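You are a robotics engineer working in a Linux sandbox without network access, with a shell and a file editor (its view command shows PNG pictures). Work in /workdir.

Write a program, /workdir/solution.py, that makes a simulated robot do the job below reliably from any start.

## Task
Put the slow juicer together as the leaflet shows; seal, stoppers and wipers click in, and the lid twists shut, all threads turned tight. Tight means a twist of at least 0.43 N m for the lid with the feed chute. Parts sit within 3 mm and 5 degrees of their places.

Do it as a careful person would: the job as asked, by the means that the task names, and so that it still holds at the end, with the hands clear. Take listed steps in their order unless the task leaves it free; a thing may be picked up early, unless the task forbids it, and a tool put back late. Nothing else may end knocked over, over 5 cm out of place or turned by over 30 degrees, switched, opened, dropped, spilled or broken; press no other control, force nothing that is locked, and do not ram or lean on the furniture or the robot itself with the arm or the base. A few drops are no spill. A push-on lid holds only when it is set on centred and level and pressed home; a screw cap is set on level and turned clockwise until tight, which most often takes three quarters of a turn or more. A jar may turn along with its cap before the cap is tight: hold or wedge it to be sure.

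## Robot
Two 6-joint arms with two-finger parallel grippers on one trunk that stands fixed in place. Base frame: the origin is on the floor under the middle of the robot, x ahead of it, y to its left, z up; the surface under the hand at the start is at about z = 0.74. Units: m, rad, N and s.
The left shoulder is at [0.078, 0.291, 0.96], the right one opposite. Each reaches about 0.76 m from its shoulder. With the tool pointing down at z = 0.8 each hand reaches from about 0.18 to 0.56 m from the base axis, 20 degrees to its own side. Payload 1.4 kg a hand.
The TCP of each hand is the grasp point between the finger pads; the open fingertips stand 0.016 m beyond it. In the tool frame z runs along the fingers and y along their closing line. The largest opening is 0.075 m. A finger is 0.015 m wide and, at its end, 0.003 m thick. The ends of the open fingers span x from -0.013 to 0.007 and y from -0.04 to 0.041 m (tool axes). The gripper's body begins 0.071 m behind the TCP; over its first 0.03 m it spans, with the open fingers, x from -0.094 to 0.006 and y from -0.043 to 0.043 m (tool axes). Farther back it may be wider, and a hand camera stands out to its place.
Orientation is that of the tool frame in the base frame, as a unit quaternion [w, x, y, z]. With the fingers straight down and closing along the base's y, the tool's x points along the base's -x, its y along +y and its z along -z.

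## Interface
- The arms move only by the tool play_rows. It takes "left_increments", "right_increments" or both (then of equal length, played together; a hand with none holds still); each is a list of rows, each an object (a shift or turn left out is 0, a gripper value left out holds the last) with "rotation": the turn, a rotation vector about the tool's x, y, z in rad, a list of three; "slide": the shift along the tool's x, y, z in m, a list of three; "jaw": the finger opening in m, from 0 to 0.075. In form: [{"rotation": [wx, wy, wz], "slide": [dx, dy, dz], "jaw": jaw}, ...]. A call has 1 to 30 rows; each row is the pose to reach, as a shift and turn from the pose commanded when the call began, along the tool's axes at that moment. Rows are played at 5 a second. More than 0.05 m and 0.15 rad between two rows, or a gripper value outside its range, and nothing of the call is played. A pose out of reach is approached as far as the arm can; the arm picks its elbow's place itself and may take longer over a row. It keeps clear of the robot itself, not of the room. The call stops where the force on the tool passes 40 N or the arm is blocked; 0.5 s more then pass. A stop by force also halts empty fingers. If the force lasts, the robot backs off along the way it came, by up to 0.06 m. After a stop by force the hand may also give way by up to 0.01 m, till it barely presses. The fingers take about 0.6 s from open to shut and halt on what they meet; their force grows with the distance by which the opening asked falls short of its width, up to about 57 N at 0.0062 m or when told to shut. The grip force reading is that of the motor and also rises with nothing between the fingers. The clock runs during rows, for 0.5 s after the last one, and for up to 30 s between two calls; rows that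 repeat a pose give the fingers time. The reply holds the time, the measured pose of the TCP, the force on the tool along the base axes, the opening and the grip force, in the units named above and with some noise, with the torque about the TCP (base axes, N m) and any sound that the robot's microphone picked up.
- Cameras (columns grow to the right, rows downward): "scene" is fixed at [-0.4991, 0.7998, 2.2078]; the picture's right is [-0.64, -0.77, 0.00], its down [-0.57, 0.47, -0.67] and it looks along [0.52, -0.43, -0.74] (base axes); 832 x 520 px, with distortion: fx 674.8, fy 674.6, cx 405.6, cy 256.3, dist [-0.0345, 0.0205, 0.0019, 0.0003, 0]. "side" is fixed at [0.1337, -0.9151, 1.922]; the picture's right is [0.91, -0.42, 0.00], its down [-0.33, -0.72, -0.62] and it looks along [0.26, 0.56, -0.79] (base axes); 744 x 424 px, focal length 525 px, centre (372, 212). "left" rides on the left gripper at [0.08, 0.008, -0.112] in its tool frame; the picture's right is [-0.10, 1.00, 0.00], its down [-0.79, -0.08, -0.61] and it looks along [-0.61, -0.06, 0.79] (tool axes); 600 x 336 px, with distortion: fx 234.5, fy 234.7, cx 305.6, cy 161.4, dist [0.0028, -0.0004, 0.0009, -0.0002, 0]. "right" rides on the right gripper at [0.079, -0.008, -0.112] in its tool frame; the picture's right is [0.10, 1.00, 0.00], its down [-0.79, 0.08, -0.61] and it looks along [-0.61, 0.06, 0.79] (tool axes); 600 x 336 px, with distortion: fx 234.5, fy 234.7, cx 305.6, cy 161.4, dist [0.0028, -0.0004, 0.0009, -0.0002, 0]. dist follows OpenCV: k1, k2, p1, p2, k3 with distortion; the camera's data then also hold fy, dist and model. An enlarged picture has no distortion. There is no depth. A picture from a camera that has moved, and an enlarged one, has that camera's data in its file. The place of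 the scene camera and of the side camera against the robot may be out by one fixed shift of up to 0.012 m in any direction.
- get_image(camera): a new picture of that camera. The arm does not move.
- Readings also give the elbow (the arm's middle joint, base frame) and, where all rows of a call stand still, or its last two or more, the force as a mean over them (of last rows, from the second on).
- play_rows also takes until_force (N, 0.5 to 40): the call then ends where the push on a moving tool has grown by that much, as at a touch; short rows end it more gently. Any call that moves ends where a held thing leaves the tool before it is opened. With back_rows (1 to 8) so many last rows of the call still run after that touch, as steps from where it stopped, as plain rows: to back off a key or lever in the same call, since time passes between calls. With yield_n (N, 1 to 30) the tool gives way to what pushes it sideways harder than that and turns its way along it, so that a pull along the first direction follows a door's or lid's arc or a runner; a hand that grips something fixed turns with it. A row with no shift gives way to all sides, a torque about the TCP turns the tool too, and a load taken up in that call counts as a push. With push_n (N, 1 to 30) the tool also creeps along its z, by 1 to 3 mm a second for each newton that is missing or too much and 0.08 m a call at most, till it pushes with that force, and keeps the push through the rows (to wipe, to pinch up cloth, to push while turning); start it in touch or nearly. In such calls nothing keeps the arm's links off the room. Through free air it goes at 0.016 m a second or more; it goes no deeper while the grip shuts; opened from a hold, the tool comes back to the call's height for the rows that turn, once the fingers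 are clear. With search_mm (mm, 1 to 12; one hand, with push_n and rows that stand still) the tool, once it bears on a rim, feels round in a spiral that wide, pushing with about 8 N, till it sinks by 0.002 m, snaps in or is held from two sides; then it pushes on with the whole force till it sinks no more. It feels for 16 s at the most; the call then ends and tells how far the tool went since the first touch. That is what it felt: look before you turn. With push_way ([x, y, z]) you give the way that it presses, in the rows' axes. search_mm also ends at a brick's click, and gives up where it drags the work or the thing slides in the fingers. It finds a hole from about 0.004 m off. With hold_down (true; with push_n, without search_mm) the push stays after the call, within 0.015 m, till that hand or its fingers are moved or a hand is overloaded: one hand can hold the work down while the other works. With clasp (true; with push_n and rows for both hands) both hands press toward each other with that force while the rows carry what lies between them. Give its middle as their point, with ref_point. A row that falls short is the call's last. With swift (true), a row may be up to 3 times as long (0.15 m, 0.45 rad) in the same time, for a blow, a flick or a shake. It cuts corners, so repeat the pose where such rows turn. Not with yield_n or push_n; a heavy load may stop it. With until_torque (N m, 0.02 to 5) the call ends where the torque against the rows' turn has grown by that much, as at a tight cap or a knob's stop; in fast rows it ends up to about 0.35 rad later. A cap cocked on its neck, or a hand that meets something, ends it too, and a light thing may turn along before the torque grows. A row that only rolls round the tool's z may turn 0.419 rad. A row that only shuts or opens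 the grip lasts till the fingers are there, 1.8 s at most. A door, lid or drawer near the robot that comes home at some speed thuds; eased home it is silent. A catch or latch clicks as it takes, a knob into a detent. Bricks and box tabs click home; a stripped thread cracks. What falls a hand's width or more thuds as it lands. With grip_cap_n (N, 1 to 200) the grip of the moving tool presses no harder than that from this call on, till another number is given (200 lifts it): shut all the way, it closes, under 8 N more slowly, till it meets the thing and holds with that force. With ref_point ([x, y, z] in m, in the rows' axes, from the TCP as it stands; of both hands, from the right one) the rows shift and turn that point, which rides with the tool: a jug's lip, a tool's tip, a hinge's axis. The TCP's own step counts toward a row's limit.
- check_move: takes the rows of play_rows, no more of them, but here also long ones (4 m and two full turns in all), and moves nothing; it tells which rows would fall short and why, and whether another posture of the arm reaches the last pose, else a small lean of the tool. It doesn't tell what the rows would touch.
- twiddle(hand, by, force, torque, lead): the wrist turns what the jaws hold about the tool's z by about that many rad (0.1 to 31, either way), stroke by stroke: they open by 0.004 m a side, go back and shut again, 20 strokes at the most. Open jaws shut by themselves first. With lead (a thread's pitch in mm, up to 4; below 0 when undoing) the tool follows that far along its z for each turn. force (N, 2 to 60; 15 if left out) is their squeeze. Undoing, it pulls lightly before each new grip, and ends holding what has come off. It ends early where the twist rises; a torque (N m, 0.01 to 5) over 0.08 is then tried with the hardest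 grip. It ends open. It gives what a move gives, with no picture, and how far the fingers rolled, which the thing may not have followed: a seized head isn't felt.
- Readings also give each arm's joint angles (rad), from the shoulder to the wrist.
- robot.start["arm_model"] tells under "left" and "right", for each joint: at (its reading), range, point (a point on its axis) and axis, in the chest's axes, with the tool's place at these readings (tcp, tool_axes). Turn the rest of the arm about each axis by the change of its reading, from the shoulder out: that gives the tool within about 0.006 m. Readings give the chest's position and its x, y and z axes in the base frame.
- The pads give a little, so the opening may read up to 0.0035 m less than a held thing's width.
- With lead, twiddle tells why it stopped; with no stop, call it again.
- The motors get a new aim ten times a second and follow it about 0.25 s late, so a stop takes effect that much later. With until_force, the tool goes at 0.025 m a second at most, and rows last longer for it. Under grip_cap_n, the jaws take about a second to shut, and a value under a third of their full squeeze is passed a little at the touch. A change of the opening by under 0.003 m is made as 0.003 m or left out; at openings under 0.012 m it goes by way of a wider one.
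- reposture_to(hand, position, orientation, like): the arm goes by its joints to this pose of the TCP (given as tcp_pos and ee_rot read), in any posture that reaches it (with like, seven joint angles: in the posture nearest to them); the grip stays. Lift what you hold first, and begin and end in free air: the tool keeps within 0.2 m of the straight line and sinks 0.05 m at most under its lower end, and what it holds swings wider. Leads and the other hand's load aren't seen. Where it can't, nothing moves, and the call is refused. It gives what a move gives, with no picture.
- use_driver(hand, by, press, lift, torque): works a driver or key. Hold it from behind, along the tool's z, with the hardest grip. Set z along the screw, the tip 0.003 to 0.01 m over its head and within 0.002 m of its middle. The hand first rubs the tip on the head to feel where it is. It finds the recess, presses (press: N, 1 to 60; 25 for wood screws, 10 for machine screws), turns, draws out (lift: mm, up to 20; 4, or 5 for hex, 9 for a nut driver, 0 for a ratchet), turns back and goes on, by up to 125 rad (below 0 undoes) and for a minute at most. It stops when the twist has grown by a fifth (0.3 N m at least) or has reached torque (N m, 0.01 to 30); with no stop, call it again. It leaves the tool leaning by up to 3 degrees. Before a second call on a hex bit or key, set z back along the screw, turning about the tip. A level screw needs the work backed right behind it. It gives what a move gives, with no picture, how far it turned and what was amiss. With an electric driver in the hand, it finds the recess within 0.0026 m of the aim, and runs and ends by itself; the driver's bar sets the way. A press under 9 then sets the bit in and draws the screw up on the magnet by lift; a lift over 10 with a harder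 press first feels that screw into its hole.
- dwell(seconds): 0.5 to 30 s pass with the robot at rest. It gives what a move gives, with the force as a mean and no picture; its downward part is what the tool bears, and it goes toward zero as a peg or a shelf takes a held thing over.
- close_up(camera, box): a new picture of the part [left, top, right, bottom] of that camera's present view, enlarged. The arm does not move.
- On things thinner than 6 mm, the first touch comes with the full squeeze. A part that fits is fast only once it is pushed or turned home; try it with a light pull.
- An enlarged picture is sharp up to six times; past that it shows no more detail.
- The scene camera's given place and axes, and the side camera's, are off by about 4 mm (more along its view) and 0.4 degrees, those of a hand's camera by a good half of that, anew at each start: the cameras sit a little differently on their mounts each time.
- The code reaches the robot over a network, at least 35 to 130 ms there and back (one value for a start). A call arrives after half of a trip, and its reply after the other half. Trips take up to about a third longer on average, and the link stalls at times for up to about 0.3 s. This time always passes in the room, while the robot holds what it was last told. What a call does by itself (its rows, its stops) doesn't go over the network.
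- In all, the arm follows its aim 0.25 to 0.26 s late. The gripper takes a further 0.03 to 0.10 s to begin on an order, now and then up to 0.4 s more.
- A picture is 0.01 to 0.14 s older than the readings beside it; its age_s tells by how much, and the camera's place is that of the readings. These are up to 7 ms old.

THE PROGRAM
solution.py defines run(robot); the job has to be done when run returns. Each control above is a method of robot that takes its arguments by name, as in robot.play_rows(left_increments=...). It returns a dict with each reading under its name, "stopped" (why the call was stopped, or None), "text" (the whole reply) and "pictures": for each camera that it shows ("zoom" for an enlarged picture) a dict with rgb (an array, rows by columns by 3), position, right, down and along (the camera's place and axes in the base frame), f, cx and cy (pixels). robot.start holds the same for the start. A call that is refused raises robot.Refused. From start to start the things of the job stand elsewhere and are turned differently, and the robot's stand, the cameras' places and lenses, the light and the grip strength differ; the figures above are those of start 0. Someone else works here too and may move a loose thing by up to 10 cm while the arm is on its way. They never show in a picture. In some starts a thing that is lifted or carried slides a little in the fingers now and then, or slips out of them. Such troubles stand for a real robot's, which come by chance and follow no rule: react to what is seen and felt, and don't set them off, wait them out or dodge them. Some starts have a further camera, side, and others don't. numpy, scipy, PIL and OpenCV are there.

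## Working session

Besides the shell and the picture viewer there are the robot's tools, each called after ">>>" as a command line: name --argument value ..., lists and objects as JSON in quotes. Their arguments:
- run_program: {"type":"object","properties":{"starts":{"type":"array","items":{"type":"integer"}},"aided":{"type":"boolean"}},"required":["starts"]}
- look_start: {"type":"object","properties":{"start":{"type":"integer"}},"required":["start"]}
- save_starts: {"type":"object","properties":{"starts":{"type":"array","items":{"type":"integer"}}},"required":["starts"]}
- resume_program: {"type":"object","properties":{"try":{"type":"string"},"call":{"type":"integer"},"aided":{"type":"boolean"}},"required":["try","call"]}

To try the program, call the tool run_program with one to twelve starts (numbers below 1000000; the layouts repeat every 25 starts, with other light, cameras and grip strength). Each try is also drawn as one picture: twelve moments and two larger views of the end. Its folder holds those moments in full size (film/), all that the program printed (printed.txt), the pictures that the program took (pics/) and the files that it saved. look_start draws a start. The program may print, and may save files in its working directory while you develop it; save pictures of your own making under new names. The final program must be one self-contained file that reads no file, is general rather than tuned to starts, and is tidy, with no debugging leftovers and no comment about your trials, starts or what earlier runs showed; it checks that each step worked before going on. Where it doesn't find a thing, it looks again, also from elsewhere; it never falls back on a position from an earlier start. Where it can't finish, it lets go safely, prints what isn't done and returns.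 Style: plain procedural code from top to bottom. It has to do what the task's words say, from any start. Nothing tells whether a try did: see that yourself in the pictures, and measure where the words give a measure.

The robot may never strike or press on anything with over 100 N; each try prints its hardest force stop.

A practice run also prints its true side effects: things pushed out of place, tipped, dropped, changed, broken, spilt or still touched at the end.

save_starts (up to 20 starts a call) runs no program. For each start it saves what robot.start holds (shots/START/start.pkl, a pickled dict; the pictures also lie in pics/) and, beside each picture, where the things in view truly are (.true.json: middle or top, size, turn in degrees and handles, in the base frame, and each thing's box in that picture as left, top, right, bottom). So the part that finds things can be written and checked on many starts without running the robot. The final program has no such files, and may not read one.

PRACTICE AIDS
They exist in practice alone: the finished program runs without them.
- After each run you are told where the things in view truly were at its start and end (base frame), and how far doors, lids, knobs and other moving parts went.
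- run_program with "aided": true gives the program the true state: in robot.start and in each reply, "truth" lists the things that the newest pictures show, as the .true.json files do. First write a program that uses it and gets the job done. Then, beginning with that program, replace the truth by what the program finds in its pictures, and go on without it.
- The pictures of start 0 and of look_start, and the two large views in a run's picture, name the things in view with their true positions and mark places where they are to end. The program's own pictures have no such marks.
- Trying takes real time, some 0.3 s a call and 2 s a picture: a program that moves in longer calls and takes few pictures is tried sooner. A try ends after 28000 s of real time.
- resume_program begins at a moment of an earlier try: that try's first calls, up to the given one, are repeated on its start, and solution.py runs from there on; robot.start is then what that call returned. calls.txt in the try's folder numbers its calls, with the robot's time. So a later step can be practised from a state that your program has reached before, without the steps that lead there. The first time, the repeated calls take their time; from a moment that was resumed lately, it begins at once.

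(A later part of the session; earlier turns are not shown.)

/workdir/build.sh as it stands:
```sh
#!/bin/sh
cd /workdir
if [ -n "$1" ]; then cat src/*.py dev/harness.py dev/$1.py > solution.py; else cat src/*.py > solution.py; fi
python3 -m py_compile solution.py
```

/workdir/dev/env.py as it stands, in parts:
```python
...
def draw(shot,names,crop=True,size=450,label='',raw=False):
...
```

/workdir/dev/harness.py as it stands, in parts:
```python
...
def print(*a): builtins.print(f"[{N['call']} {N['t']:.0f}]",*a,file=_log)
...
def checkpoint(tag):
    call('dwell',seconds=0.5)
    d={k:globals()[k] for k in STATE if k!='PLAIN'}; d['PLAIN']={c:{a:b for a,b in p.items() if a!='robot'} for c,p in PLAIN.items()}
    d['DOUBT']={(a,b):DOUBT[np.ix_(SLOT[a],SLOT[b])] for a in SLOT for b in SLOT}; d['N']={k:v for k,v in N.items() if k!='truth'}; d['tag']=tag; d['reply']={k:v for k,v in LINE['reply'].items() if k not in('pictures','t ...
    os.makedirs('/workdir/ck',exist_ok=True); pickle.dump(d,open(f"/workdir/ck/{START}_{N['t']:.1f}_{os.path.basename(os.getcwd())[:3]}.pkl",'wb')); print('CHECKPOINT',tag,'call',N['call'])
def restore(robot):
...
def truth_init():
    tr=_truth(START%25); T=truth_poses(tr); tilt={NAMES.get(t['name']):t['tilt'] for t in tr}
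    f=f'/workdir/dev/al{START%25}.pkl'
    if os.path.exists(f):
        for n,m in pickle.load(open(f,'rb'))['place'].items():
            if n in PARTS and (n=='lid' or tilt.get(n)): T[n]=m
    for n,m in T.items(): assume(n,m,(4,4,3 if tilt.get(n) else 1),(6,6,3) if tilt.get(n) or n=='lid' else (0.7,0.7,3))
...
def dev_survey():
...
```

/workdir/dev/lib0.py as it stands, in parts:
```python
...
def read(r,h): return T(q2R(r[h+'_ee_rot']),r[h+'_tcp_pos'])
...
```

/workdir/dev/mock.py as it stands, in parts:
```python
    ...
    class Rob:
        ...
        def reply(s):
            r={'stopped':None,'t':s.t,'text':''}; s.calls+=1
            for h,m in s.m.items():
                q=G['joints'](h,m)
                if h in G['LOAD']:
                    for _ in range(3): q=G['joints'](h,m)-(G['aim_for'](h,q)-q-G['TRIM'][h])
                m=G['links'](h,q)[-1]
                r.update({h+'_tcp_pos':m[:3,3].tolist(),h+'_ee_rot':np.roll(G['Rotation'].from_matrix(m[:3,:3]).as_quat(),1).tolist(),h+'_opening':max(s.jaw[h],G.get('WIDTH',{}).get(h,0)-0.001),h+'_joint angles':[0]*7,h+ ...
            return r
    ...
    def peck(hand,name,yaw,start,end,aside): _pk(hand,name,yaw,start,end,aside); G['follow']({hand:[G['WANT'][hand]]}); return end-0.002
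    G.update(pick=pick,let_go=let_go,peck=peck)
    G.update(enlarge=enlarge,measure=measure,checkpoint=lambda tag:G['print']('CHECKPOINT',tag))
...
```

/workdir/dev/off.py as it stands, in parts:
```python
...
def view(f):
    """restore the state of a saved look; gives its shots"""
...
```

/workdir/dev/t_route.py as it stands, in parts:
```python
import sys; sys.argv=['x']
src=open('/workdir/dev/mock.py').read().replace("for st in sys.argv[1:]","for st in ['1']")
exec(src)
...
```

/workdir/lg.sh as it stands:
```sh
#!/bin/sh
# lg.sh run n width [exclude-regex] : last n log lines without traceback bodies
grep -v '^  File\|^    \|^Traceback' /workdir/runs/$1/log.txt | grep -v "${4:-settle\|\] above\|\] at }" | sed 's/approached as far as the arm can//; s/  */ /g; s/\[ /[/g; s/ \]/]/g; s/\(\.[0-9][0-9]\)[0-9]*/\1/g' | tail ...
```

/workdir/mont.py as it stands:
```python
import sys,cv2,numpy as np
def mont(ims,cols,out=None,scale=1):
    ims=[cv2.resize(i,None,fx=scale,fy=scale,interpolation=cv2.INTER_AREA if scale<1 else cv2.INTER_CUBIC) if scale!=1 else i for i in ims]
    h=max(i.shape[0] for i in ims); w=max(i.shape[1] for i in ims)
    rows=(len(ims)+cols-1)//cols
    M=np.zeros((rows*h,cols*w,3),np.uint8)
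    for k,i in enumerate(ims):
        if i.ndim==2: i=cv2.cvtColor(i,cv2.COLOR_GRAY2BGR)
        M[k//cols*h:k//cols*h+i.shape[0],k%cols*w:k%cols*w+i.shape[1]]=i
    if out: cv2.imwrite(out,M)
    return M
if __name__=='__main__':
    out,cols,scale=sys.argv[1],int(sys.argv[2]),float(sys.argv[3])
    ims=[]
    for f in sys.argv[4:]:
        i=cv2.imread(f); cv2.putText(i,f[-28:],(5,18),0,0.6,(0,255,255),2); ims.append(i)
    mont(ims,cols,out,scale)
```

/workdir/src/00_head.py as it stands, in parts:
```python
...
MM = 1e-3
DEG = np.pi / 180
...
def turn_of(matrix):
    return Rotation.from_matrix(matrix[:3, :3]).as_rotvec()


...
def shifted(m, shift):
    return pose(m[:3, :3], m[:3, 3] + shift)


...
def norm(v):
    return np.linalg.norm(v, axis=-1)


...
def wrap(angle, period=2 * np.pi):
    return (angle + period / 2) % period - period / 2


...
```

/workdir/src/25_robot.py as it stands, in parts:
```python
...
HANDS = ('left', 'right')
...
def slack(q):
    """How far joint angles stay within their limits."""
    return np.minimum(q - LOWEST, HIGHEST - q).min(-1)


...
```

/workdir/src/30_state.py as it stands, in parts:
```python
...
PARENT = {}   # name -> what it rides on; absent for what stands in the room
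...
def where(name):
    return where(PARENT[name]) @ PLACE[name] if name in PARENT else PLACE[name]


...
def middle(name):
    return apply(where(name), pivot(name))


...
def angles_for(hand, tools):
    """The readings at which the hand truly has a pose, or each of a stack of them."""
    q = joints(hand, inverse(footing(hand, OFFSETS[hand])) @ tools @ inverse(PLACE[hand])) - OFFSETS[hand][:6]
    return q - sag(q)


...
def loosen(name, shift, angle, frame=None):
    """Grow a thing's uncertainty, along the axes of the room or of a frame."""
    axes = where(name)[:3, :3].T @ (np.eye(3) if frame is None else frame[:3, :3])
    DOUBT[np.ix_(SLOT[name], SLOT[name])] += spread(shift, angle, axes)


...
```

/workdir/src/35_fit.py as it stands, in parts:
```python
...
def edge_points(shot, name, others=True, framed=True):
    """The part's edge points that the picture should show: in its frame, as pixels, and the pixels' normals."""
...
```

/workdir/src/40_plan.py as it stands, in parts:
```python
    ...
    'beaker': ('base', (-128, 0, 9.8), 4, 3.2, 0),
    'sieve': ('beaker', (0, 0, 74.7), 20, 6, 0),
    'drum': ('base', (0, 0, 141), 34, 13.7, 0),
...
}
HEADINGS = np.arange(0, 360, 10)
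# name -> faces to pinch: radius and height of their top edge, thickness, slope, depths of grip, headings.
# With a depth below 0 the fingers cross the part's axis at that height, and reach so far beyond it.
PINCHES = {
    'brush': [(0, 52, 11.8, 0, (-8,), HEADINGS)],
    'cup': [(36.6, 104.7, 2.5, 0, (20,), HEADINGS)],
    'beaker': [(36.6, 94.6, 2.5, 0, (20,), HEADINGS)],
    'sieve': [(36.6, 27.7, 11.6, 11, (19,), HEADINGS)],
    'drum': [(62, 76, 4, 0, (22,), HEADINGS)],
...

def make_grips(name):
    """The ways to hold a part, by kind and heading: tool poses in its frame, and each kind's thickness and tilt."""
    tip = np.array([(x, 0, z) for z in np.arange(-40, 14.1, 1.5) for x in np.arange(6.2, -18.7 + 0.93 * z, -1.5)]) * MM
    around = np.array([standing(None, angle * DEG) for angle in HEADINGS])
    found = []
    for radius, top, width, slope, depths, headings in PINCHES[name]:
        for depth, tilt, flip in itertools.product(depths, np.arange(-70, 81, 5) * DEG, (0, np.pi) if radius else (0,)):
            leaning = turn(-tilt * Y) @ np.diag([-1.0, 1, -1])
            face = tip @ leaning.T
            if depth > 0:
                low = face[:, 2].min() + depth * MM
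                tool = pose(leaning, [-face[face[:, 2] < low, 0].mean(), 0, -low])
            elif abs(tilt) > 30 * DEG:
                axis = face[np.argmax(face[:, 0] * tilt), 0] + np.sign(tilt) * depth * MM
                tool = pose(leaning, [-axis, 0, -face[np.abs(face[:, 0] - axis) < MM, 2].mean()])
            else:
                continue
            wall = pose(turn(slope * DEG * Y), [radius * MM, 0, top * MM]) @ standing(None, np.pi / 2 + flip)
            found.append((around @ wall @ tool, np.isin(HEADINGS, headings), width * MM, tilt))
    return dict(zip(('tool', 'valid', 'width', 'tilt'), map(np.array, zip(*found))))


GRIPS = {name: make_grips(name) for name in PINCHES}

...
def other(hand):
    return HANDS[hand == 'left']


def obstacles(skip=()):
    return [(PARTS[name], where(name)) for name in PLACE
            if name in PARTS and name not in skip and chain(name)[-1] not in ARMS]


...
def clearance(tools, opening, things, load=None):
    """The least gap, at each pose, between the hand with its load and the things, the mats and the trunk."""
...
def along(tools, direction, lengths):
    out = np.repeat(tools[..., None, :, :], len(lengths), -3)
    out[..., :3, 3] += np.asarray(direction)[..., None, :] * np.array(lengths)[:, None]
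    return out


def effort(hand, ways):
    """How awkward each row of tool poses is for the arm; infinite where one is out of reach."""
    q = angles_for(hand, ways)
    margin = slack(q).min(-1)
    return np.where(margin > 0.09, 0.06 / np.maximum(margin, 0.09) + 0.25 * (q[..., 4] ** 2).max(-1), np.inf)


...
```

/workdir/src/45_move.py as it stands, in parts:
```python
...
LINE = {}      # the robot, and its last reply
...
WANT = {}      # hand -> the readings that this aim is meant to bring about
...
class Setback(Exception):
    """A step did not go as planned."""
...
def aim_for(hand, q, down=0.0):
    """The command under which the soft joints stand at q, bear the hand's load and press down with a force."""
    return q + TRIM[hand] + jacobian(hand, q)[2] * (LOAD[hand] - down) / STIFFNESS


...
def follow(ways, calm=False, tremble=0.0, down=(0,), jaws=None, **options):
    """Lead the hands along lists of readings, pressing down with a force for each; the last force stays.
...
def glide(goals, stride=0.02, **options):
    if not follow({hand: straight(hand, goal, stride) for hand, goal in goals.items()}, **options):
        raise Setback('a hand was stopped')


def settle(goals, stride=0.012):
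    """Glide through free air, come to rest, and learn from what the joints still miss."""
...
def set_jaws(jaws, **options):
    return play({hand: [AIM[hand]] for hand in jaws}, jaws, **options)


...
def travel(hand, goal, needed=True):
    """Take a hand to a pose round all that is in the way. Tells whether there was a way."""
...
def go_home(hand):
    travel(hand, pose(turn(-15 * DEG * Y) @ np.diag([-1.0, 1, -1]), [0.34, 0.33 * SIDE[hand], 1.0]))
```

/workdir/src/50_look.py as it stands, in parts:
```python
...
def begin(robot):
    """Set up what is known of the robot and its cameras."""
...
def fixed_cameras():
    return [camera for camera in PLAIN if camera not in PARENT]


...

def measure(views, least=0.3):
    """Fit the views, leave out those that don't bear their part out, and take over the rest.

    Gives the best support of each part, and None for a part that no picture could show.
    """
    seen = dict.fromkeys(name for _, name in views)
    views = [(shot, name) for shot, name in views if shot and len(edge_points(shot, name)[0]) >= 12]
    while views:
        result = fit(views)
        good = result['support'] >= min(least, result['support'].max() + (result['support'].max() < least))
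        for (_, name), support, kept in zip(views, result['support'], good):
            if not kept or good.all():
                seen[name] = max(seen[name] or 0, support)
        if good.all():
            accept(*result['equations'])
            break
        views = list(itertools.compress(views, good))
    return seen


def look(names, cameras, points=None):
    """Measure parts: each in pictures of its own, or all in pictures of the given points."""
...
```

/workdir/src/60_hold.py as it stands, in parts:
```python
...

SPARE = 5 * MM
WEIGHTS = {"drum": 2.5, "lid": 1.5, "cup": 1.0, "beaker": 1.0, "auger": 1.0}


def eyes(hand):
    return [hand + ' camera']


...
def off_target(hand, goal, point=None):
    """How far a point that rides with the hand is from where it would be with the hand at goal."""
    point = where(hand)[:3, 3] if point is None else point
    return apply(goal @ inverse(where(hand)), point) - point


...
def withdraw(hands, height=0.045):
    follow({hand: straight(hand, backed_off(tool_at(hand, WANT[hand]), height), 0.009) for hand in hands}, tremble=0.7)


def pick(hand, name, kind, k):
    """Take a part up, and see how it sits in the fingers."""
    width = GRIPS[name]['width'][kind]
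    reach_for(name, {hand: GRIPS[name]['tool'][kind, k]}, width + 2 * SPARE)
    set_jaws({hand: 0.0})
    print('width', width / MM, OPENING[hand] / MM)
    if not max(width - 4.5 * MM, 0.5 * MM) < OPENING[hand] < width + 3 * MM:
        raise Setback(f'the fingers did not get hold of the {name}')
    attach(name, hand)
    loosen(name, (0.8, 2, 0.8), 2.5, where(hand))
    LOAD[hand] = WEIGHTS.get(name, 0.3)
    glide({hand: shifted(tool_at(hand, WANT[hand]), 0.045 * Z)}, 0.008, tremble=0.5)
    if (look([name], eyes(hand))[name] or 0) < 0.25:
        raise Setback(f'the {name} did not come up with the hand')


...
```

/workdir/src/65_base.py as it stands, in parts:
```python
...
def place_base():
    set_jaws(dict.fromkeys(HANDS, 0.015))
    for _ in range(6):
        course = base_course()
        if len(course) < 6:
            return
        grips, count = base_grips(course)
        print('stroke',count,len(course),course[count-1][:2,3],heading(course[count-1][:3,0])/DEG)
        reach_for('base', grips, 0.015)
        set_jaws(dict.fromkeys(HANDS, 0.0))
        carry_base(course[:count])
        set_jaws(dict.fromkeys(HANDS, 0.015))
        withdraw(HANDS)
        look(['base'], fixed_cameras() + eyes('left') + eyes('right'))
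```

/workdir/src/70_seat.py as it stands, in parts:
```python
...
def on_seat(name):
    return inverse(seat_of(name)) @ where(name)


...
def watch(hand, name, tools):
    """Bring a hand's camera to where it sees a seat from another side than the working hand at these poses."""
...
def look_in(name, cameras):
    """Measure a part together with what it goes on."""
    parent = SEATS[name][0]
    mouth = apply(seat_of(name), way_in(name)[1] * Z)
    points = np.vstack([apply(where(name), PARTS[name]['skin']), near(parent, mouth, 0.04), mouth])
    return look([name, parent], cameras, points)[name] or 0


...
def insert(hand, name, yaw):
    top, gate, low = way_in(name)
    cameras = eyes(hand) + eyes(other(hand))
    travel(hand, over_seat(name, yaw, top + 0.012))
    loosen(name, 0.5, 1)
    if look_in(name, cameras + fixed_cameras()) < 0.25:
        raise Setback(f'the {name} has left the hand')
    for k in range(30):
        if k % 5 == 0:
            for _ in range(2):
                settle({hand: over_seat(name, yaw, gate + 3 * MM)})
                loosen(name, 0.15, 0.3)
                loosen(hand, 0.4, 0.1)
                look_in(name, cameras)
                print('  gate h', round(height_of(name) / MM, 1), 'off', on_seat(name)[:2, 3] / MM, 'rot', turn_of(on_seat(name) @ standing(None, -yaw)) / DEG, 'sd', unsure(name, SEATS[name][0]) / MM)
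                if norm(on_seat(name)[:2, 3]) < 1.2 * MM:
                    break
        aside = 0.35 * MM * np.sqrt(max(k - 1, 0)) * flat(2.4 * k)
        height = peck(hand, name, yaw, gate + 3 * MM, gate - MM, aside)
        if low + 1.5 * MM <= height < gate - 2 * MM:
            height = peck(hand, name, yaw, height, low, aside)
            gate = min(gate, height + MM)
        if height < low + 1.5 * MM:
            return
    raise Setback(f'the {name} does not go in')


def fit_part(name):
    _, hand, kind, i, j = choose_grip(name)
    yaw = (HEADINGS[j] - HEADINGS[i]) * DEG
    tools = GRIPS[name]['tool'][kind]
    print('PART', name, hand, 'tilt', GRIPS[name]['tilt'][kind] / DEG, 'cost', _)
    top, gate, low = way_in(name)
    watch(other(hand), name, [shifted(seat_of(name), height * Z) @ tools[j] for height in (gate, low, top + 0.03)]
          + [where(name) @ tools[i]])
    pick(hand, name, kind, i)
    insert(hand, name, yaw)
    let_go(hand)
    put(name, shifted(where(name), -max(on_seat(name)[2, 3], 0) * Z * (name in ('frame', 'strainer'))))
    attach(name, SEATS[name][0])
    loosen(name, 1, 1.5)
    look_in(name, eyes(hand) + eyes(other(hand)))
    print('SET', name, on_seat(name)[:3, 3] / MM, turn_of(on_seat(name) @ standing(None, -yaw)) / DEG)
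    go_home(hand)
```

View /workdir/v/a.png

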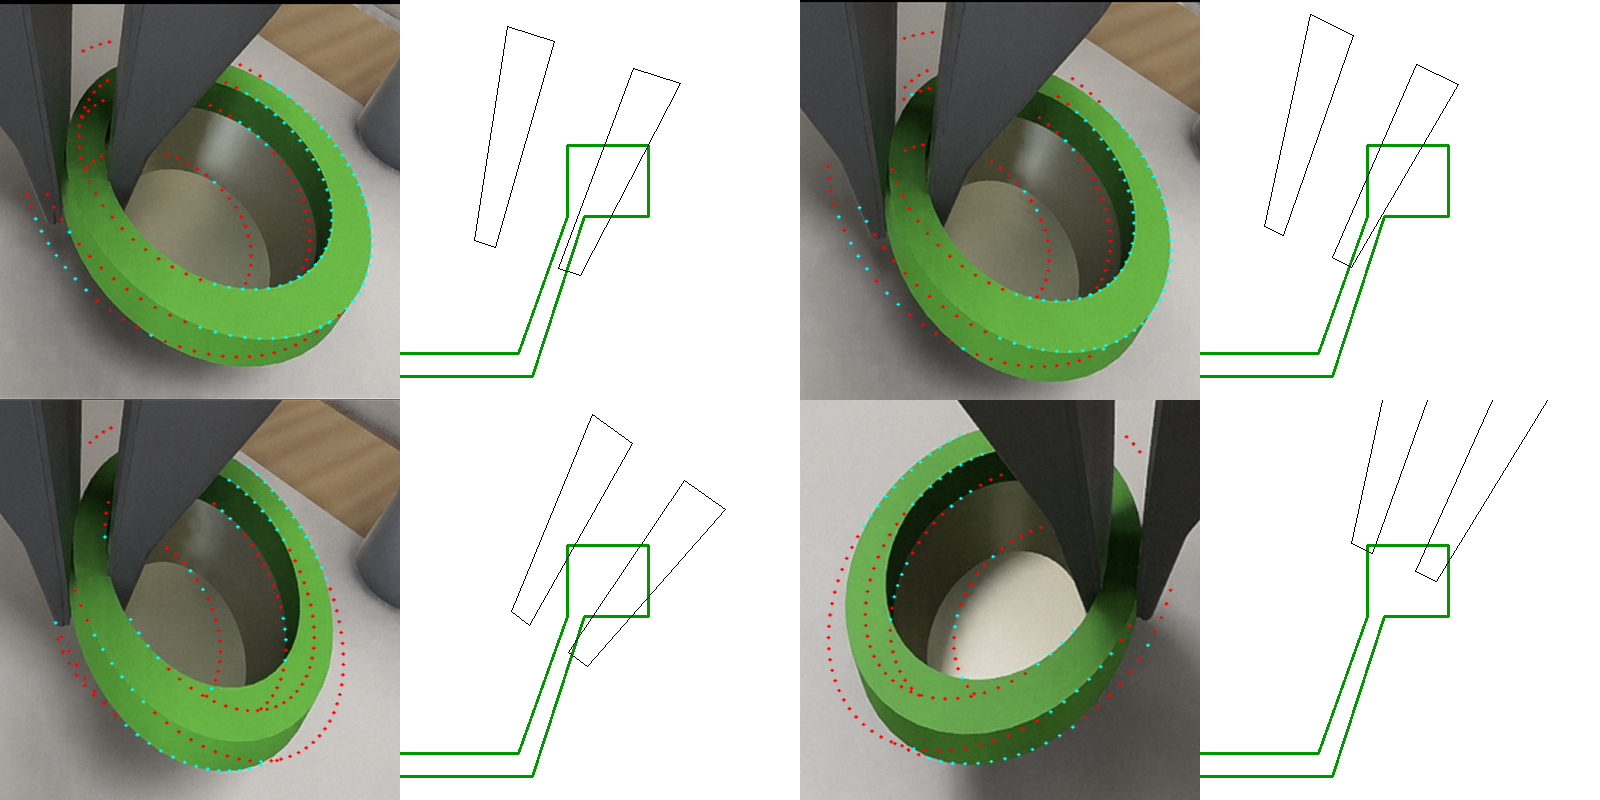

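```bash
cd /workdir && python3 - <<'E'
def sub(f,a,b):
    s=open(f).read(); assert a in s,(f,a); open(f,'w').write(s.replace(a,b))
sub('src/40_plan.py',"'sieve': [(36.6, 27.7, 11.6, 11, (19,), HEADINGS)]","'sieve': [(36, 28.8, 10, 0, (10,), HEADINGS)]")
sub('src/50_look.py',"    views = [(shot, name) for shot, name in views if shot and len(edge_points(shot, name)[0]) >= 12]","    views = [(shot, name) for shot, name in views\n             if shot and not squashed(name) and len(edge_points(shot, name)[0]) >= 12]")
sub('src/50_look.py',"def measure(views","def squashed(name):\n    return name == 'sieve' and PARENT.get(name) in HANDS\n\n\ndef measure(views")
sub('src/60_hold.py',"    if (look([name], eyes(hand))[name] or 0) < 0.25:","    if missing(look([name], eyes(hand))[name]):")
sub('src/60_hold.py',"def pick(hand","def missing(support):\n    return support is not None and support < 0.25\n\n\ndef pick(hand")
sub('src/60_hold.py',"max(width - 4.5 * MM, 0.5 * MM)","max(width - 6 * MM, 0.5 * MM)")
sub('src/70_seat.py',"cameras, points)[name] or 0","cameras, points)[name]")
sub('src/70_seat.py',"if look_in(name, cameras + fixed_cameras()) < 0.25:","if missing(look_in(name, cameras + fixed_cameras())):")
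E
./build.sh m4
```

```text
(no output)
```

>>> resume_program --try "022_start1" --call 228

```text
start 1: the program ran to its end; ended at 472 s after 83 calls; force stops 0; side effects: juicer jug is still touched; juicer sieve is still touched; picture: runs/025_start1/film.png
truly, at the start (base frame, m): juicer motor base middle [0.465, 0.019, 0.827], turned -22.0 degrees; juice beaker middle [0.392, -0.248, 0.795], turned -120.0 degrees; foam sieve middle [0.323, -0.373, 0.762], turned -89.0 degrees; pulp cup middle [0.428, -0.357, 0.8], turned -89.0 degrees; cleaning brush middle [0.255, -0.287, 0.765], turned 1.0 degrees; juicing drum middle [0.582, 0.387, 0.786], turned 74.0 degrees; wiper frame middle [0.38, 0.455, 0.77], turned -90.0 degrees; steel strainer middle [0.364, 0.305, 0.777], turned 100.0 degrees; auger middle [0.633, -0.508, 0.771], turned 25.0 degrees; feed funnel middle [0.647, -0.381, 0.763], turned 7.0 degrees; food pusher middle [0.313, -0.498, 0.797], turned 19.0 degrees; shaft seal middle [0.269, 0.509, 0.76], turned 106.0 degrees; juice stopper middle [0.416, 0.205, 0.753], turned -170.0 degrees; pulp stopper middle [0.252, 0.201, 0.754], turned 68.0 degrees; silicone wiper middle [0.257, 0.31, 0.775], turned -90.0 degrees; silicone wiper middle [0.257, 0.255, 0.775], turned -90.0 degrees
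truly, at the end (base frame, m): juicer motor base middle [0.305, -0.011, 0.827], turned -93.0 degrees; juice beaker middle [0.31, 0.116, 0.798], turned -51.0 degrees; foam sieve middle [0.309, 0.118, 0.842], turned -111.0 degrees; pulp cup middle [0.296, -0.138, 0.802], turned -46.0 degrees; cleaning brush middle [0.251, -0.085, 0.813], turned 157.0 degrees; juicing drum middle [0.582, 0.387, 0.786], turned 74.0 degrees; wiper frame middle [0.38, 0.455, 0.77], turned -90.0 degrees; steel strainer middle [0.364, 0.305, 0.777], turned 100.0 degrees; auger middle [0.632, -0.508, 0.771], turned 25.0 degrees; feed funnel middle [0.647, -0.381, 0.763], turned 7.0 degrees; food pusher middle [0.313, -0.499, 0.797], turned 19.0 degrees; shaft seal middle [0.269, 0.509, 0.76], turned 106.0 degrees; juice stopper middle [0.416, 0.205, 0.753], turned -170.0 degrees; pulp stopper middle [0.252, 0.201, 0.754], turned 68.0 degrees; silicone wiper middle [0.257, 0.31, 0.775], turned -90.0 degrees; silicone wiper middle [0.257, 0.255, 0.775], turned -90.0 degrees
FAILED <run_path>.Setback: the sieve does not go in
```

```bash
cd /workdir && ./lg.sh 025_start1 70 150
```

```text
[228 325] RESTORED beaker 325.0 325.0 [array([0. , 0.1, 0.3]), array([0., 0., 0.])]
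[228 325] PART sieve right tilt 10.0 cost 0.48
[234 334] ov46 ri sieve:0.88[-0. -0. 0.]
[236 337] ov47 ri sieve:0.88[0. 0. -0.]
[238 340] ov48 ri sieve:0.88[0. -0. -0.]
[240 344] width 10.0 6.5
[242 346] ov49 ri 
[250 354] ov50 ri,le,sc,si beaker:0.69[0. 0. 0.]
[253 357] ov51 ri,le beaker:0.58[0. 0. 0.]
[253 357] gate h 9.4 off [-0.87 -0.78] rot [0.09 0.08 -0.94] sd 2.12
[254 360] peck [0. 0.] h 2.6 off [-0.03 -0.47] rot [-0.26 0.14 0.17]
[255 363] peck [0. 0.] h 2.2 off [-1.56 0.59] rot [0.3 0.22 0.33]
[256 366] peck [-0. 0.] h 2.5 off [-0.96 -0.1] rot [0.1 0.08 0.21]
[257 369] peck [0.03 -0.35] h 2.3 off [-1.75 -0.28] rot [0.04 0.22 0.33]
[258 372] peck [0.3 0.39] h 2.3 off [-1.4 -0.31] rot [0.04 0.22 0.33]
[259 374] peck [-0.6 -0.11] h 2.2 off [-0.62 -0.26] rot [0.25 0.12 0.33]
[262 377] ov52 ri,le beaker:0.55[0. -0. 0.]
[262 377] gate h 6.4 off [-1.52 -0.54] rot [0.05 0.11 -2.52] sd 2.13
[265 380] ov53 ri,le beaker:0.56[0. 0. -0.]
[265 380] gate h 5.7 off [-1.68 -0.33] rot [-0.06 0.23 0.24] sd 2.13
[266 383] peck [0.59 -0.38] h 2.3 off [-0.91 0.13] rot [-0.2 0.12 0.21]
[267 386] peck [-0.2 0.76] h 2.6 off [-1.41 0.32] rot [-0.04 0.17 0.11]
[268 389] peck [-0.39 -0.76] h 2.5 off [-1.55 -0.6] rot [-0.13 0.23 -0.]
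[269 392] peck [0.87 0.32] h 3.7 off [-1.11 0.9] rot [-0.04 0.17 0.25]
[270 395] peck [-0.92 0.38] h 2.2 off [-2.16 -0.52] rot [-0.2 0.11 0.21]
[273 397] ov54 ri,le beaker:0.58[0. 0. 0.]
[273 397] gate h 7.4 off [-1.02 -0.88] rot [-0.07 0.29 0.37] sd 2.14
[276 400] ov55 ri,le beaker:0.58[0. 0. 0.]
[276 400] gate h 7.8 off [-0.74 -0.59] rot [0.09 0.24 0.07] sd 2.14
[277 404] peck [0.45 -0.95] h 3.1 off [0.03 -1.62] rot [-0.29 -0. 0.06]
[278 406] peck [0.33 1.06] h 2.5 off [-2.02 0.33] rot [-0.4 0.29 0.18]
[279 409] peck [-1. -0.58] h 2.3 off [-2.53 -0.2] rot [-0.08 0.38 0.11]
[280 412] peck [1.18 -0.26] h 2.3 off [-1.54 0.09] rot [-0.1 0.38 0.33]
[281 415] peck [-0.73 1.03] h 2.5 off [-2.13 -0.14] rot [-0.19 -0.09 0.08]
[284 417] ov56 ri,le beaker:0.57[0. 0. 0.]
[284 417] gate h 6.2 off [-1.21 -0.59] rot [-0.25 -0.05 0.07] sd 2.15
[287 420] ov57 ri,le beaker:0.57[0. 0. 0.]
[287 420] gate h 6.2 off [-1.11 -0.22] rot [-0.07 -0.03 0.18] sd 2.15
[288 424] peck [-0.17 -1.3] h 2.2 off [-0.86 -0.65] rot [-0.16 0.26 -0.02]
[289 426] peck [1.04 0.87] h 2.8 off [-0.48 0.8] rot [-0.31 0.21 -0.02]
[290 429] peck [-1.4 0.06] h 2.0 off [-2.96 -1.4] rot [-0.15 0.23 0.12]
[291 432] peck [1.02 -1.02] h 2.6 off [0.12 0.09] rot [-0.07 0.19 0.23]
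[292 435] peck [-0.07 1.48] h 2.4 off [-1.34 -0.16] rot [-0.11 0.08 0.11]
[295 438] ov58 ri,le beaker:0.57[0. 0. 0.]
[295 438] gate h 6.6 off [-1.21 -0.64] rot [-0.32 0.17 0.09] sd 2.16
[298 440] ov59 ri,le beaker:0.57[0. 0. 0.]
[298 440] gate h 7.2 off [-1.31 -0.01] rot [0.16 0.02 0.04] sd 2.16
[299 444] peck [-0.98 -1.17] h 2.0 off [-1.06 -1.43] rot [-0.09 0.32 -0.15]
[300 446] peck [1.55 0.21] h 2.4 off [0.35 -0.97] rot [-0.41 -0.03 -0.07]
[301 449] peck [-1.32 0.91] h 2.1 off [-1.58 -1.14] rot [-0.1 0.04 0.09]
[302 452] peck [0.36 -1.6] h 2.3 off [0.72 -0.48] rot [-0.01 0.26 0.1]
[303 455] peck [0.83 1.46] h 2.4 off [-0.17 0.86] rot [-0.21 0.1 0.08]
[306 458] ov60 ri,le beaker:0.59[0. 0. 0.]
[306 458] gate h 7.1 off [-1.03 0.04] rot [0.03 -0.1 0.02] sd 2.17
[307 461] peck [-1.63 -0.52] h 1.5 off [-1.62 -1.68] rot [-0.17 0.23 -0.09]
[308 464] peck [1.59 -0.73] h 1.9 off [0.92 0.08] rot [-0.19 0.25 0.02]
[309 466] peck [-0.69 1.65] h 2.5 off [-1.3 -0.44] rot [-0.13 0.08 -0.1]
[310 469] peck [-0.61 -1.71] h 1.8 off [-1.05 -1.32] rot [0.03 0.38 0.06]
[311 472] peck [1.64 0.86] h 2.0 off [-0.67 -0.29] rot [-0.29 0.29 0.01]
<run_path>.Setback: the sieve does not go in
[311 472] END real 239 cpu 5
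```

```bash
cd /workdir && sed -i "s/'sieve': ('beaker', (0, 0, 74.7), 20, 6, 0)/'sieve': ('beaker', (0, 0, 74.7), 20, 6, 4)/" src/40_plan.py && sed -i "s/name in ('frame', 'strainer')/name in ('frame', 'strainer', 'sieve')/" src/70_seat.py && ./build.sh m4
```

```text
(no output)
```

>>> resume_program --try "022_start1" --call 228

```text
start 1: the program ran to its end; ended at 460 s after 86 calls; force stops 0; side effects: juicer seal is still touched; picture: runs/026_start1/film.png
truly, at the start (base frame, m): juicer motor base middle [0.465, 0.019, 0.827], turned -22.0 degrees; juice beaker middle [0.392, -0.248, 0.795], turned -120.0 degrees; foam sieve middle [0.323, -0.373, 0.762], turned -89.0 degrees; pulp cup middle [0.428, -0.357, 0.8], turned -89.0 degrees; cleaning brush middle [0.255, -0.287, 0.765], turned 1.0 degrees; juicing drum middle [0.582, 0.387, 0.786], turned 74.0 degrees; wiper frame middle [0.38, 0.455, 0.77], turned -90.0 degrees; steel strainer middle [0.364, 0.305, 0.777], turned 100.0 degrees; auger middle [0.633, -0.508, 0.771], turned 25.0 degrees; feed funnel middle [0.647, -0.381, 0.763], turned 7.0 degrees; food pusher middle [0.313, -0.498, 0.797], turned 19.0 degrees; shaft seal middle [0.269, 0.509, 0.76], turned 106.0 degrees; juice stopper middle [0.416, 0.205, 0.753], turned -170.0 degrees; pulp stopper middle [0.252, 0.201, 0.754], turned 68.0 degrees; silicone wiper middle [0.257, 0.31, 0.775], turned -90.0 degrees; silicone wiper middle [0.257, 0.255, 0.775], turned -90.0 degrees
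truly, at the end (base frame, m): juicer motor base middle [0.305, -0.011, 0.827], turned -93.0 degrees; juice beaker middle [0.307, 0.117, 0.797], turned -50.0 degrees; foam sieve middle [0.305, 0.117, 0.839], turned 91.0 degrees; pulp cup middle [0.296, -0.138, 0.802], turned -46.0 degrees; cleaning brush middle [0.251, -0.085, 0.813], turned 157.0 degrees; juicing drum middle [0.308, -0.011, 0.918], turned -93.0 degrees; wiper frame middle [0.38, 0.455, 0.77], turned -90.0 degrees; steel strainer middle [0.364, 0.305, 0.777], turned 101.0 degrees; auger middle [0.632, -0.508, 0.771], turned 25.0 degrees; feed funnel middle [0.647, -0.381, 0.763], turned 7.0 degrees; food pusher middle [0.313, -0.499, 0.797], turned 19.0 degrees; shaft seal middle [0.269, 0.51, 0.761], turned 106.0 degrees; juice stopper middle [0.416, 0.205, 0.753], turned -170.0 degrees; pulp stopper middle [0.252, 0.201, 0.754], turned 68.0 degrees; silicone wiper middle [0.257, 0.31, 0.775], turned -90.0 degrees; silicone wiper middle [0.257, 0.255, 0.775], turned -90.0 degrees
FAILED <run_path>.Setback: the fingers did not get hold of the seal
```

```bash
cd /workdir && ./lg.sh 026_start1 200 150 | head -80
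```

```text
[228 325] RESTORED beaker 325.0 325.0 [array([0. , 0.1, 0.3]), array([0., 0., 0.])]
[228 325] PART sieve right tilt 10.0 cost 0.39
[234 332] ov46 ri sieve:0.88[0. -0. -0.]
[236 336] ov47 ri sieve:0.89[-0. -0. 0.]
[240 346] width 10.0 6.5
[242 348] ov48 ri 
[249 357] ov49 ri,le,sc,si beaker:0.75[-0.1 -0. -0.]
[252 360] ov50 ri,le beaker:0.69[-0. 0. -0.]
[252 360] gate h 10.8 off [0.28 -0.35] rot [0.44 0.34 0.88] sd 2.13
[253 364] peck [0. 0.] h 4.8 off [1.2 0.29] rot [0.08 -0.31 0.21]
[257 367] ov51 ri,le sieve:0.88[-2.4 0.6 0.2] beaker:0.76[0. 0. 0.]
[257 367] SET sieve [-0.83 -1.19 0.21] [0.23 0.26 0.98]
[260 374] CHECKPOINT sieve call 260
[260 374] PART drum left tilt 20.0 cost 0.46
[267 386] ov52 le drum:0.40[-0.1 0. 0.]
[269 390] ov53 le drum:0.37[0. -0. 0.]
[271 392] ov54 le drum:0.37[0. -0. 0.]
[273 395] ov55 le drum:0.36[0. -0. -0.]
[277 405] width 4.0 4.0
[279 407] ov56 le drum:0.32[-0.4 0.9 0.3]
[287 420] ov57 le,ri,sc,si drum:0.61[1. 1.3 -1.3] base:0.67[-0. -0. 0.1]
[290 424] ov58 le,ri drum:0.59[-0.1 0. -0.3] base:0.48[0. -0. 0.]
[290 424] gate h 15.4 off [-0.71 3.28] rot [0.88 0.67 -0.09] sd 0.15
[293 427] ov59 le,ri drum:0.60[0.1 -0.2 0.] base:0.47[-0. -0. 0.]
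[293 427] gate h 16.3 off [0.18 1.49] rot [0.49 0.27 -0.05] sd 0.14
[294 431] peck [0. 0.] h 10.7 off [-1.61 -1.28] rot [-0.22 0.38 -0.2]
[295 434] peck [0. 0.] h -0.5 off [-0.89 0.16] rot [0. 0.16 -0.01]
[299 437] ov60 le,ri drum:0.69[0.2 0.8 -0.3] base:0.40[0. -0. 0.]
[299 437] SET drum [-1.72 0.25 -1.03] [-0.1 0.22 0.]
[302 443] CHECKPOINT drum call 302
[302 443] PART seal left tilt 14.99 cost 0.56
[308 450] ov61 le seal:0.80[-0.1 -0.1 0.2]
[310 452] ov62 le seal:0.76[0. -0. 0.1]
[312 455] ov63 le seal:0.76[0. 0. -0.]
[314 460] width 42.0 29.49
<run_path>.Setback: the fingers did not get hold of the seal
[314 460] END real 136 cpu 10
```

```bash
cd /workdir && python3 - <<'E'
def sub(f,a,b):
    s=open(f).read(); assert a in s,(f,a); open(f,'w').write(s.replace(a,b))
sub('src/40_plan.py',"def make_grips(name):","def make_grips(pinches):")
sub('src/40_plan.py',"in PINCHES[name]:","in pinches:")
sub('src/40_plan.py',"GRIPS = {name: make_grips(name) for name in PINCHES}","""GRIPS = {name: make_grips(pinches) for name, pinches in PINCHES.items()}
TOUCHES = {name: make_grips([(0, top, opening, 0, (0.1,), headings)]) for name, top, opening, headings in (
    ('seal', 25, 24, HEADINGS), ('juice stopper', 25.7, 0, HEADINGS), ('pulp stopper', 25.7, 0, HEADINGS),
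    ('wiper 1', 54, 0, ACROSS), ('wiper 2', 54, 0, ACROSS))}""")
sub('src/40_plan.py',"HEADINGS = np.arange(0, 360, 10)\n","HEADINGS = np.arange(0, 360, 10)\nACROSS = [angle for angle in HEADINGS if abs(wrap(angle, 180)) <= 30]\n")
sub('src/60_hold.py',"    set_jaws({hand: 0.0})\n    print('width'","    set_jaws({hand: 0.0}, grip_cap_n=SQUEEZE.get(name, 200))\n    print('width'")
sub('src/60_hold.py',"OPENING[hand] / MM)\n","OPENING[hand] / MM, LINE['reply'][hand + '_gripper_force'])\n")
sub('src/60_hold.py',"SPARE = 5 * MM\n","SPARE = 5 * MM\nSQUEEZE = {'seal': 6, 'juice stopper': 15, 'pulp stopper': 15}\n")
sub('src/65_base.py',"set_jaws(dict.fromkeys(HANDS, 0.0))","set_jaws(dict.fromkeys(HANDS, 0.0), grip_cap_n=200)")
E
cat > src/75_press.py <<'E'

# ---------------------------------------------------------------- clicking parts home

HARDEST = 30


def choose_touch(name, hands):
    """The best way to press on a part with the fingertips: cost, hand, and its pose in the part's frame."""
    touches, things = TOUCHES[name], obstacles([name])
    tools = where(name) @ touches['tool']
    offers = []
    for hand in hands:
        costs = effort(hand, along(tools, Z, [-0.005, 0.04])) + 4 * (touches['tilt'][:, None] - 5 * DEG) ** 2
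        costs = np.where(touches['valid'], costs + 0.1 * angles_for(hand, tools)[..., 5] ** 2, np.inf)
        offers += [(cost, hand, index) for index, cost in np.ndenumerate(costs) if cost < np.inf]
    for cost, hand, index in sorted(offers):
        home = shifted(tools[index], -on_seat(name)[2, 3] * Z)
        if (slack(aim_for(hand, angles_for(hand, home), HARDEST)) > 0.03
                and clearance(along(home, Z, [0, 0.02]), touches['width'][0], things).min() > MM):
            return hand, touches['tool'][index]
    raise Setback(f'no hand can press on the {name}')


def press(jobs):
    """Press parts home with the fingertips; jobs give each hand's part and its pose in that part's frame."""
    def goals(height):
        return {hand: shifted(where(name) @ touch, height * Z) for hand, (name, touch) in jobs.items()}

    def push(low, high, rest):
        forces = np.r_[np.linspace(low, high, int(abs(high - low) / 2.5) + 2), [high] * rest]
        if not follow({hand: [q] * len(forces) for hand, q in spots.items()}, down=forces):
            raise Setback('the press was stopped')
        print('  push', high, {h: (off_target(h, m) / MM, LINE['reply'][h + '_ft_force']) for h, m in goals(0).items()})

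    set_jaws({hand: TOUCHES[name]['width'][0] for hand, (name, _) in jobs.items()}, grip_cap_n=200)
    for hand, goal in goals(0.03).items():
        travel(hand, goal)
    for _ in range(4):
        settle(goals(5 * MM))
        for hand, (name, _) in jobs.items():
            loosen(hand, 0.4, 0.1)
            look_in(name, eyes(hand) + eyes(other(hand)) * (len(jobs) == 1))
        if max(norm(off_target(hand, m)[:2]) for hand, m in goals(0).items()) < 1.8 * MM:
            break
    glide(goals(0), 0.002, tremble=0.7)
    spots = {hand: WANT[hand] for hand in jobs}
    push(0, 3, 1)
    last = 3
    for force in (10, 15, 20, 25, HARDEST):
        push(last, force, 2)
        last = force
    push(last, 3, 1)
    withdraw(list(jobs), 0.03)
    for hand, (name, _) in jobs.items():
        loosen(name, (0.7, 0.7, 3), 1.5)
        look_in(name, eyes('left') + eyes('right'))
        print('PRESSED', name, on_seat(name)[:3, 3] / MM, turn_of(on_seat(name)) / DEG)
    for hand in jobs:
        go_home(hand)


def click(names):
    hands = [HANDS] if len(names) == 1 else [[hand] for hand in HANDS]
    names = sorted(names, key=lambda name: -middle(name)[1])
    jobs = {}
    for name, choice in zip(names, hands):
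        hand, touch = choose_touch(name, choice)
        jobs[hand] = name, touch
    print('CLICK', {h: (n, (where(n) @ t)[:3, 2]) for h, (n, t) in jobs.items()})
    if len(jobs) == 1:
        watch(other(hand), name, [shifted(where(name) @ touch, height * Z) for height in (0, 0.04, -0.06)])
    press(jobs)
E
cat > dev/m4.py <<'E'
ORDER=['brush','cup','beaker','sieve','drum','seal','C:seal','juice stopper','pulp stopper','C:juice stopper,pulp stopper','frame','wiper 1','C:wiper 1','wiper 2','C:wiper 2','strainer','auger','lid','funnel','pusher']
@guard
def run(robot):
    if robot.start['t']>0: tag=restore(robot)
    else:
        begin(robot); truth_init(); dev_survey(); checkpoint('survey'); tag='survey'
    if tag=='survey': place_base(); checkpoint('base'); tag='base'
    for name in ORDER[ORDER.index(tag)+1 if tag in ORDER else 0:]:
        click(name[2:].split(',')) if name[:2]=='C:' else fit_part(name)
        checkpoint(name)
        if name==UNTIL and not globals().get('MOCK'): break
UNTIL='C:juice stopper,pulp stopper'
E
./build.sh m4 && python3 dev/mock.py 1 && grep 'CLICK\|Setback\|LIMIT\|Error' /tmp/mock/000_start1/log.txt | tail -40 | cut -c1-170
```

```text
FAILED KeyError: 'right_gripper_force'
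1 sim 71 calls 37 cpu 5 limit 0
KeyError: 'right_gripper_force'
```

```bash
cd /workdir && sed -i "s/h+'_moment':\[0,0,0\]/h+'_moment':[0,0,0],h+'_gripper_force':0/" dev/mock.py && python3 - <<'E'
s=open('/workdir/dev/mock.py').read()
s=s.replace("    G.update(pick=pick,","""    _play=G['follow']
    def follow(ways,*a,**k):
        r=_play(ways,*a,**k)
        if 'down' in k: G['LINE']['robot'].true={h:w[-1] for h,w in ways.items()}; G['call']('dwell',seconds=0); G['LINE']['robot'].true={}
        return r
    G.update(follow=follow,pick=pick,""").replace("                m=G['links'](h,q)[-1]\n","                m=G['links'](h,getattr(s,'true',{}).get(h,q))[-1]\n")
open('/workdir/dev/mock.py','w').write(s)
E
python3 dev/mock.py 1 && grep 'CLICK\|Setback\|LIMIT\|Error' /tmp/mock/000_start1/log.txt | tail -40 | cut -c1-170
```

```text
1 sim 825 calls 514 cpu 32 limit 0
[174 299] CLICK {'right': ('seal', array([ 0.11,  0.13, -0.98]))}
[243 407] CLICK {'left': ('juice stopper', array([ 0.13, -0.11, -0.98])), 'right': ('pulp stopper', array([ 0.13,  0.11, -0.98]))}
[322 524] CLICK {'right': ('wiper 1', array([ 0.15,  0.09, -0.98]))}
[368 593] CLICK {'left': ('wiper 2', array([ 0.22, -0.13, -0.97]))}
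```

>>> resume_program --try "026_start1" --call 302

```text
start 1: the program ran to its end; ended at 601 s after 108 calls; force stops 0; side effects: none; picture: runs/027_start1/film.png
truly, at the start (base frame, m): juicer motor base middle [0.465, 0.019, 0.827], turned -22.0 degrees; juice beaker middle [0.392, -0.248, 0.795], turned -120.0 degrees; foam sieve middle [0.323, -0.373, 0.762], turned -89.0 degrees; pulp cup middle [0.428, -0.357, 0.8], turned -89.0 degrees; cleaning brush middle [0.255, -0.287, 0.765], turned 1.0 degrees; juicing drum middle [0.582, 0.387, 0.786], turned 74.0 degrees; wiper frame middle [0.38, 0.455, 0.77], turned -90.0 degrees; steel strainer middle [0.364, 0.305, 0.777], turned 100.0 degrees; auger middle [0.633, -0.508, 0.771], turned 25.0 degrees; feed funnel middle [0.647, -0.381, 0.763], turned 7.0 degrees; food pusher middle [0.313, -0.498, 0.797], turned 19.0 degrees; shaft seal middle [0.269, 0.509, 0.76], turned 106.0 degrees; juice stopper middle [0.416, 0.205, 0.753], turned -170.0 degrees; pulp stopper middle [0.252, 0.201, 0.754], turned 68.0 degrees; silicone wiper middle [0.257, 0.31, 0.775], turned -90.0 degrees; silicone wiper middle [0.257, 0.255, 0.775], turned -90.0 degrees
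truly, at the end (base frame, m): juicer motor base middle [0.305, -0.011, 0.827], turned -93.0 degrees; juice beaker middle [0.307, 0.117, 0.797], turned -50.0 degrees; foam sieve middle [0.305, 0.117, 0.839], turned 91.0 degrees; pulp cup middle [0.296, -0.138, 0.802], turned -46.0 degrees; cleaning brush middle [0.251, -0.085, 0.813], turned 157.0 degrees; juicing drum middle [0.308, -0.011, 0.918], turned -92.0 degrees; wiper frame middle [0.38, 0.455, 0.77], turned -90.0 degrees; steel strainer middle [0.364, 0.305, 0.777], turned 101.0 degrees; auger middle [0.632, -0.508, 0.771], turned 25.0 degrees; feed funnel middle [0.647, -0.381, 0.763], turned 7.0 degrees; food pusher middle [0.313, -0.499, 0.797], turned 19.0 degrees; shaft seal middle [0.302, -0.01, 0.893], turned -4.0 degrees; juice stopper middle [0.306, 0.086, 0.928], turned 177.0 degrees; pulp stopper middle [0.252, 0.201, 0.754], turned 68.0 degrees; silicone wiper middle [0.257, 0.31, 0.775], turned -90.0 degrees; silicone wiper middle [0.257, 0.255, 0.775], turned -90.0 degrees
FAILED <run_path>.Setback: the pulp stopper is not where it was
```

```bash
cd /workdir && ./lg.sh 027_start1 200 190 | head -90
```

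```text
[302 443] RESTORED drum 442.9 442.9 [array([0.3, 0. , 0.2]), array([0. , 0. , 0.1])]
[302 443] PART seal left tilt 14.99 cost 0.56
[308 450] ov61 le seal:0.79[-0.1 -0.1 0.2]
[310 453] ov62 le seal:0.76[0. -0. 0.1]
[312 456] ov63 le seal:0.77[-0. 0. -0.]
[314 458] ov64 le seal:0.77[-0. 0. -0.]
[317 466] width 42.0 38.9 13.0
[319 468] ov65 le seal:0.45[1.1 -0.1 -0.9]
[326 475] ov66 le,ri,sc,si seal:0.81[-0.9 2. 1.] drum:0.47[-0.4 -0.8 0.9]
[329 480] ov67 le,ri seal:0.59[-0. -0. -0.4] drum:0.59[0. -0. 0.]
[329 480] gate h 18.2 off [0.3 0.36] rot [0.2 -0.03 0.12] sd 0.83
[330 483] peck [0. 0.] h 12.4 off [-0.35 -0.8] rot [-0.13 0.25 0.03]
[331 486] peck [0. 0.] h 3.4 off [-0.39 -0.78] rot [-0.04 -0.06 0.12]
[335 490] ov68 le,ri seal:0.51[0.3 -1.3 -2.] drum:0.61[0. -0. 0.]
[335 490] SET seal [0.94 -0.47 1.39] [-0.42 -0.38 0.05]
[341 496] CHECKPOINT seal call 341
[341 496] CLICK {'right': ('seal', array([0.08, 0.14, -0.99]))}
[350 507] ov69 ri,le seal:0.71[0.6 0.6 -0.4] drum:0.61[0. 0. 0.]
[353 510] ov70 ri,le seal:0.69[0. 0. -0.] drum:0.60[0. 0. 0.]
[356 514] ov71 ri,le seal:0.69[0. -0. 0.] drum:0.61[0. 0. 0.]
[358 517] push 3 {'right': (array([-0.56, -1.44, -0.66]), [1.3, 2.2, 4.4])}
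[359 519] push 10 {'right': (array([-0.55, -1.04, 0.81]), [1.3, 1.6, 10.1])}
[360 521] push 15 {'right': (array([0.32, -1. , 2.11]), [-0.3, 1.3, 14.2])}
[361 523] !! play_rows None [('heard', 'snap')]
[361 523] push 20 {'right': (array([0.3 , -1.49, 3.8]), [-0.6, 0.7, 17.9])}
[362 525] push 25 {'right': (array([0.6 , -0.79, 4.73]), [-0.2, 1.0, 21.3])}
[363 527] push 30 {'right': (array([1.57, 0.33, 6.49]), [1.8, 2.0, 26.7])}
[364 531] push 3 {'right': (array([-0.62, -1.58, 0.76]), [0.3, 0.3, 2.8])}
[367 532] ov72 le,ri seal:0.73[-0.4 -0. -1.1] drum:0.62[-0. 0. 0.]
[367 532] PRESSED seal [0.52 -0.41 -0.18] [-2.01 -0. 90.14]
[370 538] CHECKPOINT C:seal call 370
[370 538] PART juice stopper left tilt 14.99 cost 0.54
[376 548] ov73 le juice stopper:0.68[0.1 -0. -0.2]
[378 551] ov74 le juice stopper:0.64[0. -0. -0.]
[380 556] width 25.0 23.0 12.2
[382 558] ov75 le juice stopper:0.77[0.8 -1. -0.7]
[388 562] ov76 le,ri,sc,si juice stopper:0.79[0.1 -0.1 -0.2] drum:0.74[-0.1 -0. 0.]
[391 565] ov77 le,ri juice stopper:0.79[-0.1 0.1 0.1] drum:0.85[-0. -0. 0.]
[391 565] gate h 15.1 off [-0.76 -0.18] rot [0.02 0.07 0.21] sd 1.13
[392 569] peck [0. 0.] h 10.7 off [-1.21 0.33] rot [0.16 0.32 0.24]
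[393 572] peck [-0. 0.] h 10.8 off [-1.05 0.07] rot [0.04 0.24 -0.]
[394 574] peck [0.03 -0.35] h 10.8 off [-1. -0.07] rot [-0.06 0.33 0.24]
[395 577] peck [0.3 0.39] h 9.9 off [-0.57 0.4] rot [0.04 0.24 -0.]
[396 580] peck [0.3 0.39] h 3.5 off [-1.05 0.36] rot [-0.07 0.23 0.11]
[400 583] ov78 le,ri juice stopper:0.72[0.7 0.4 -2.2] drum:0.87[-0. -0. 0.]
[400 583] SET juice stopper [-1.52 1.12 1.3] [0.07 0.22 -0.21]
[403 588] CHECKPOINT juice stopper call 403
[403 588] PART pulp stopper left tilt 20.0 cost 1.54
[410 601] ov79 le 
<run_path>.Setback: the pulp stopper is not where it was
[410 601] END real 286 cpu 11
```

```bash
cd /workdir && cat > /tmp/t.py <<'E'
exec(open('/workdir/dev/off.py').read()); ims=[]
(sh,),_=view('runs/027_start1/views/079.pkl'); n='pulp stopper'
print(where(n),where('left'),len(edge_points(sh,n)[0]),len(edge_points(sh,n,False)[0]))
ims.append(sh['rgb'][::-1,::-1,::-1])
for k in(65,67,72,77,78):
    shs,_=view(f'runs/027_start1/views/{k:03d}.pkl'); ims+=[draw(s,s['names'],size=400) for s in shs]
ims[0]=cv2.resize(ims[0],(400,224)); mont(ims,5,'v/a.png')
E
python3 /tmp/t.py
```

```text
[[ 0.35 -0.93 -0.07  0.25]
 [ 0.93  0.35 -0.05  0.2 ]
 [ 0.08 -0.05  1.    0.73]
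 [ 0.    0.    0.    1.  ]] [[ 0.62  0.77 -0.15  0.25]
 [ 0.74 -0.64 -0.21  0.2 ]
 [-0.25  0.02 -0.97  0.81]
 [ 0.    0.    0.    1.  ]] 0 91
```

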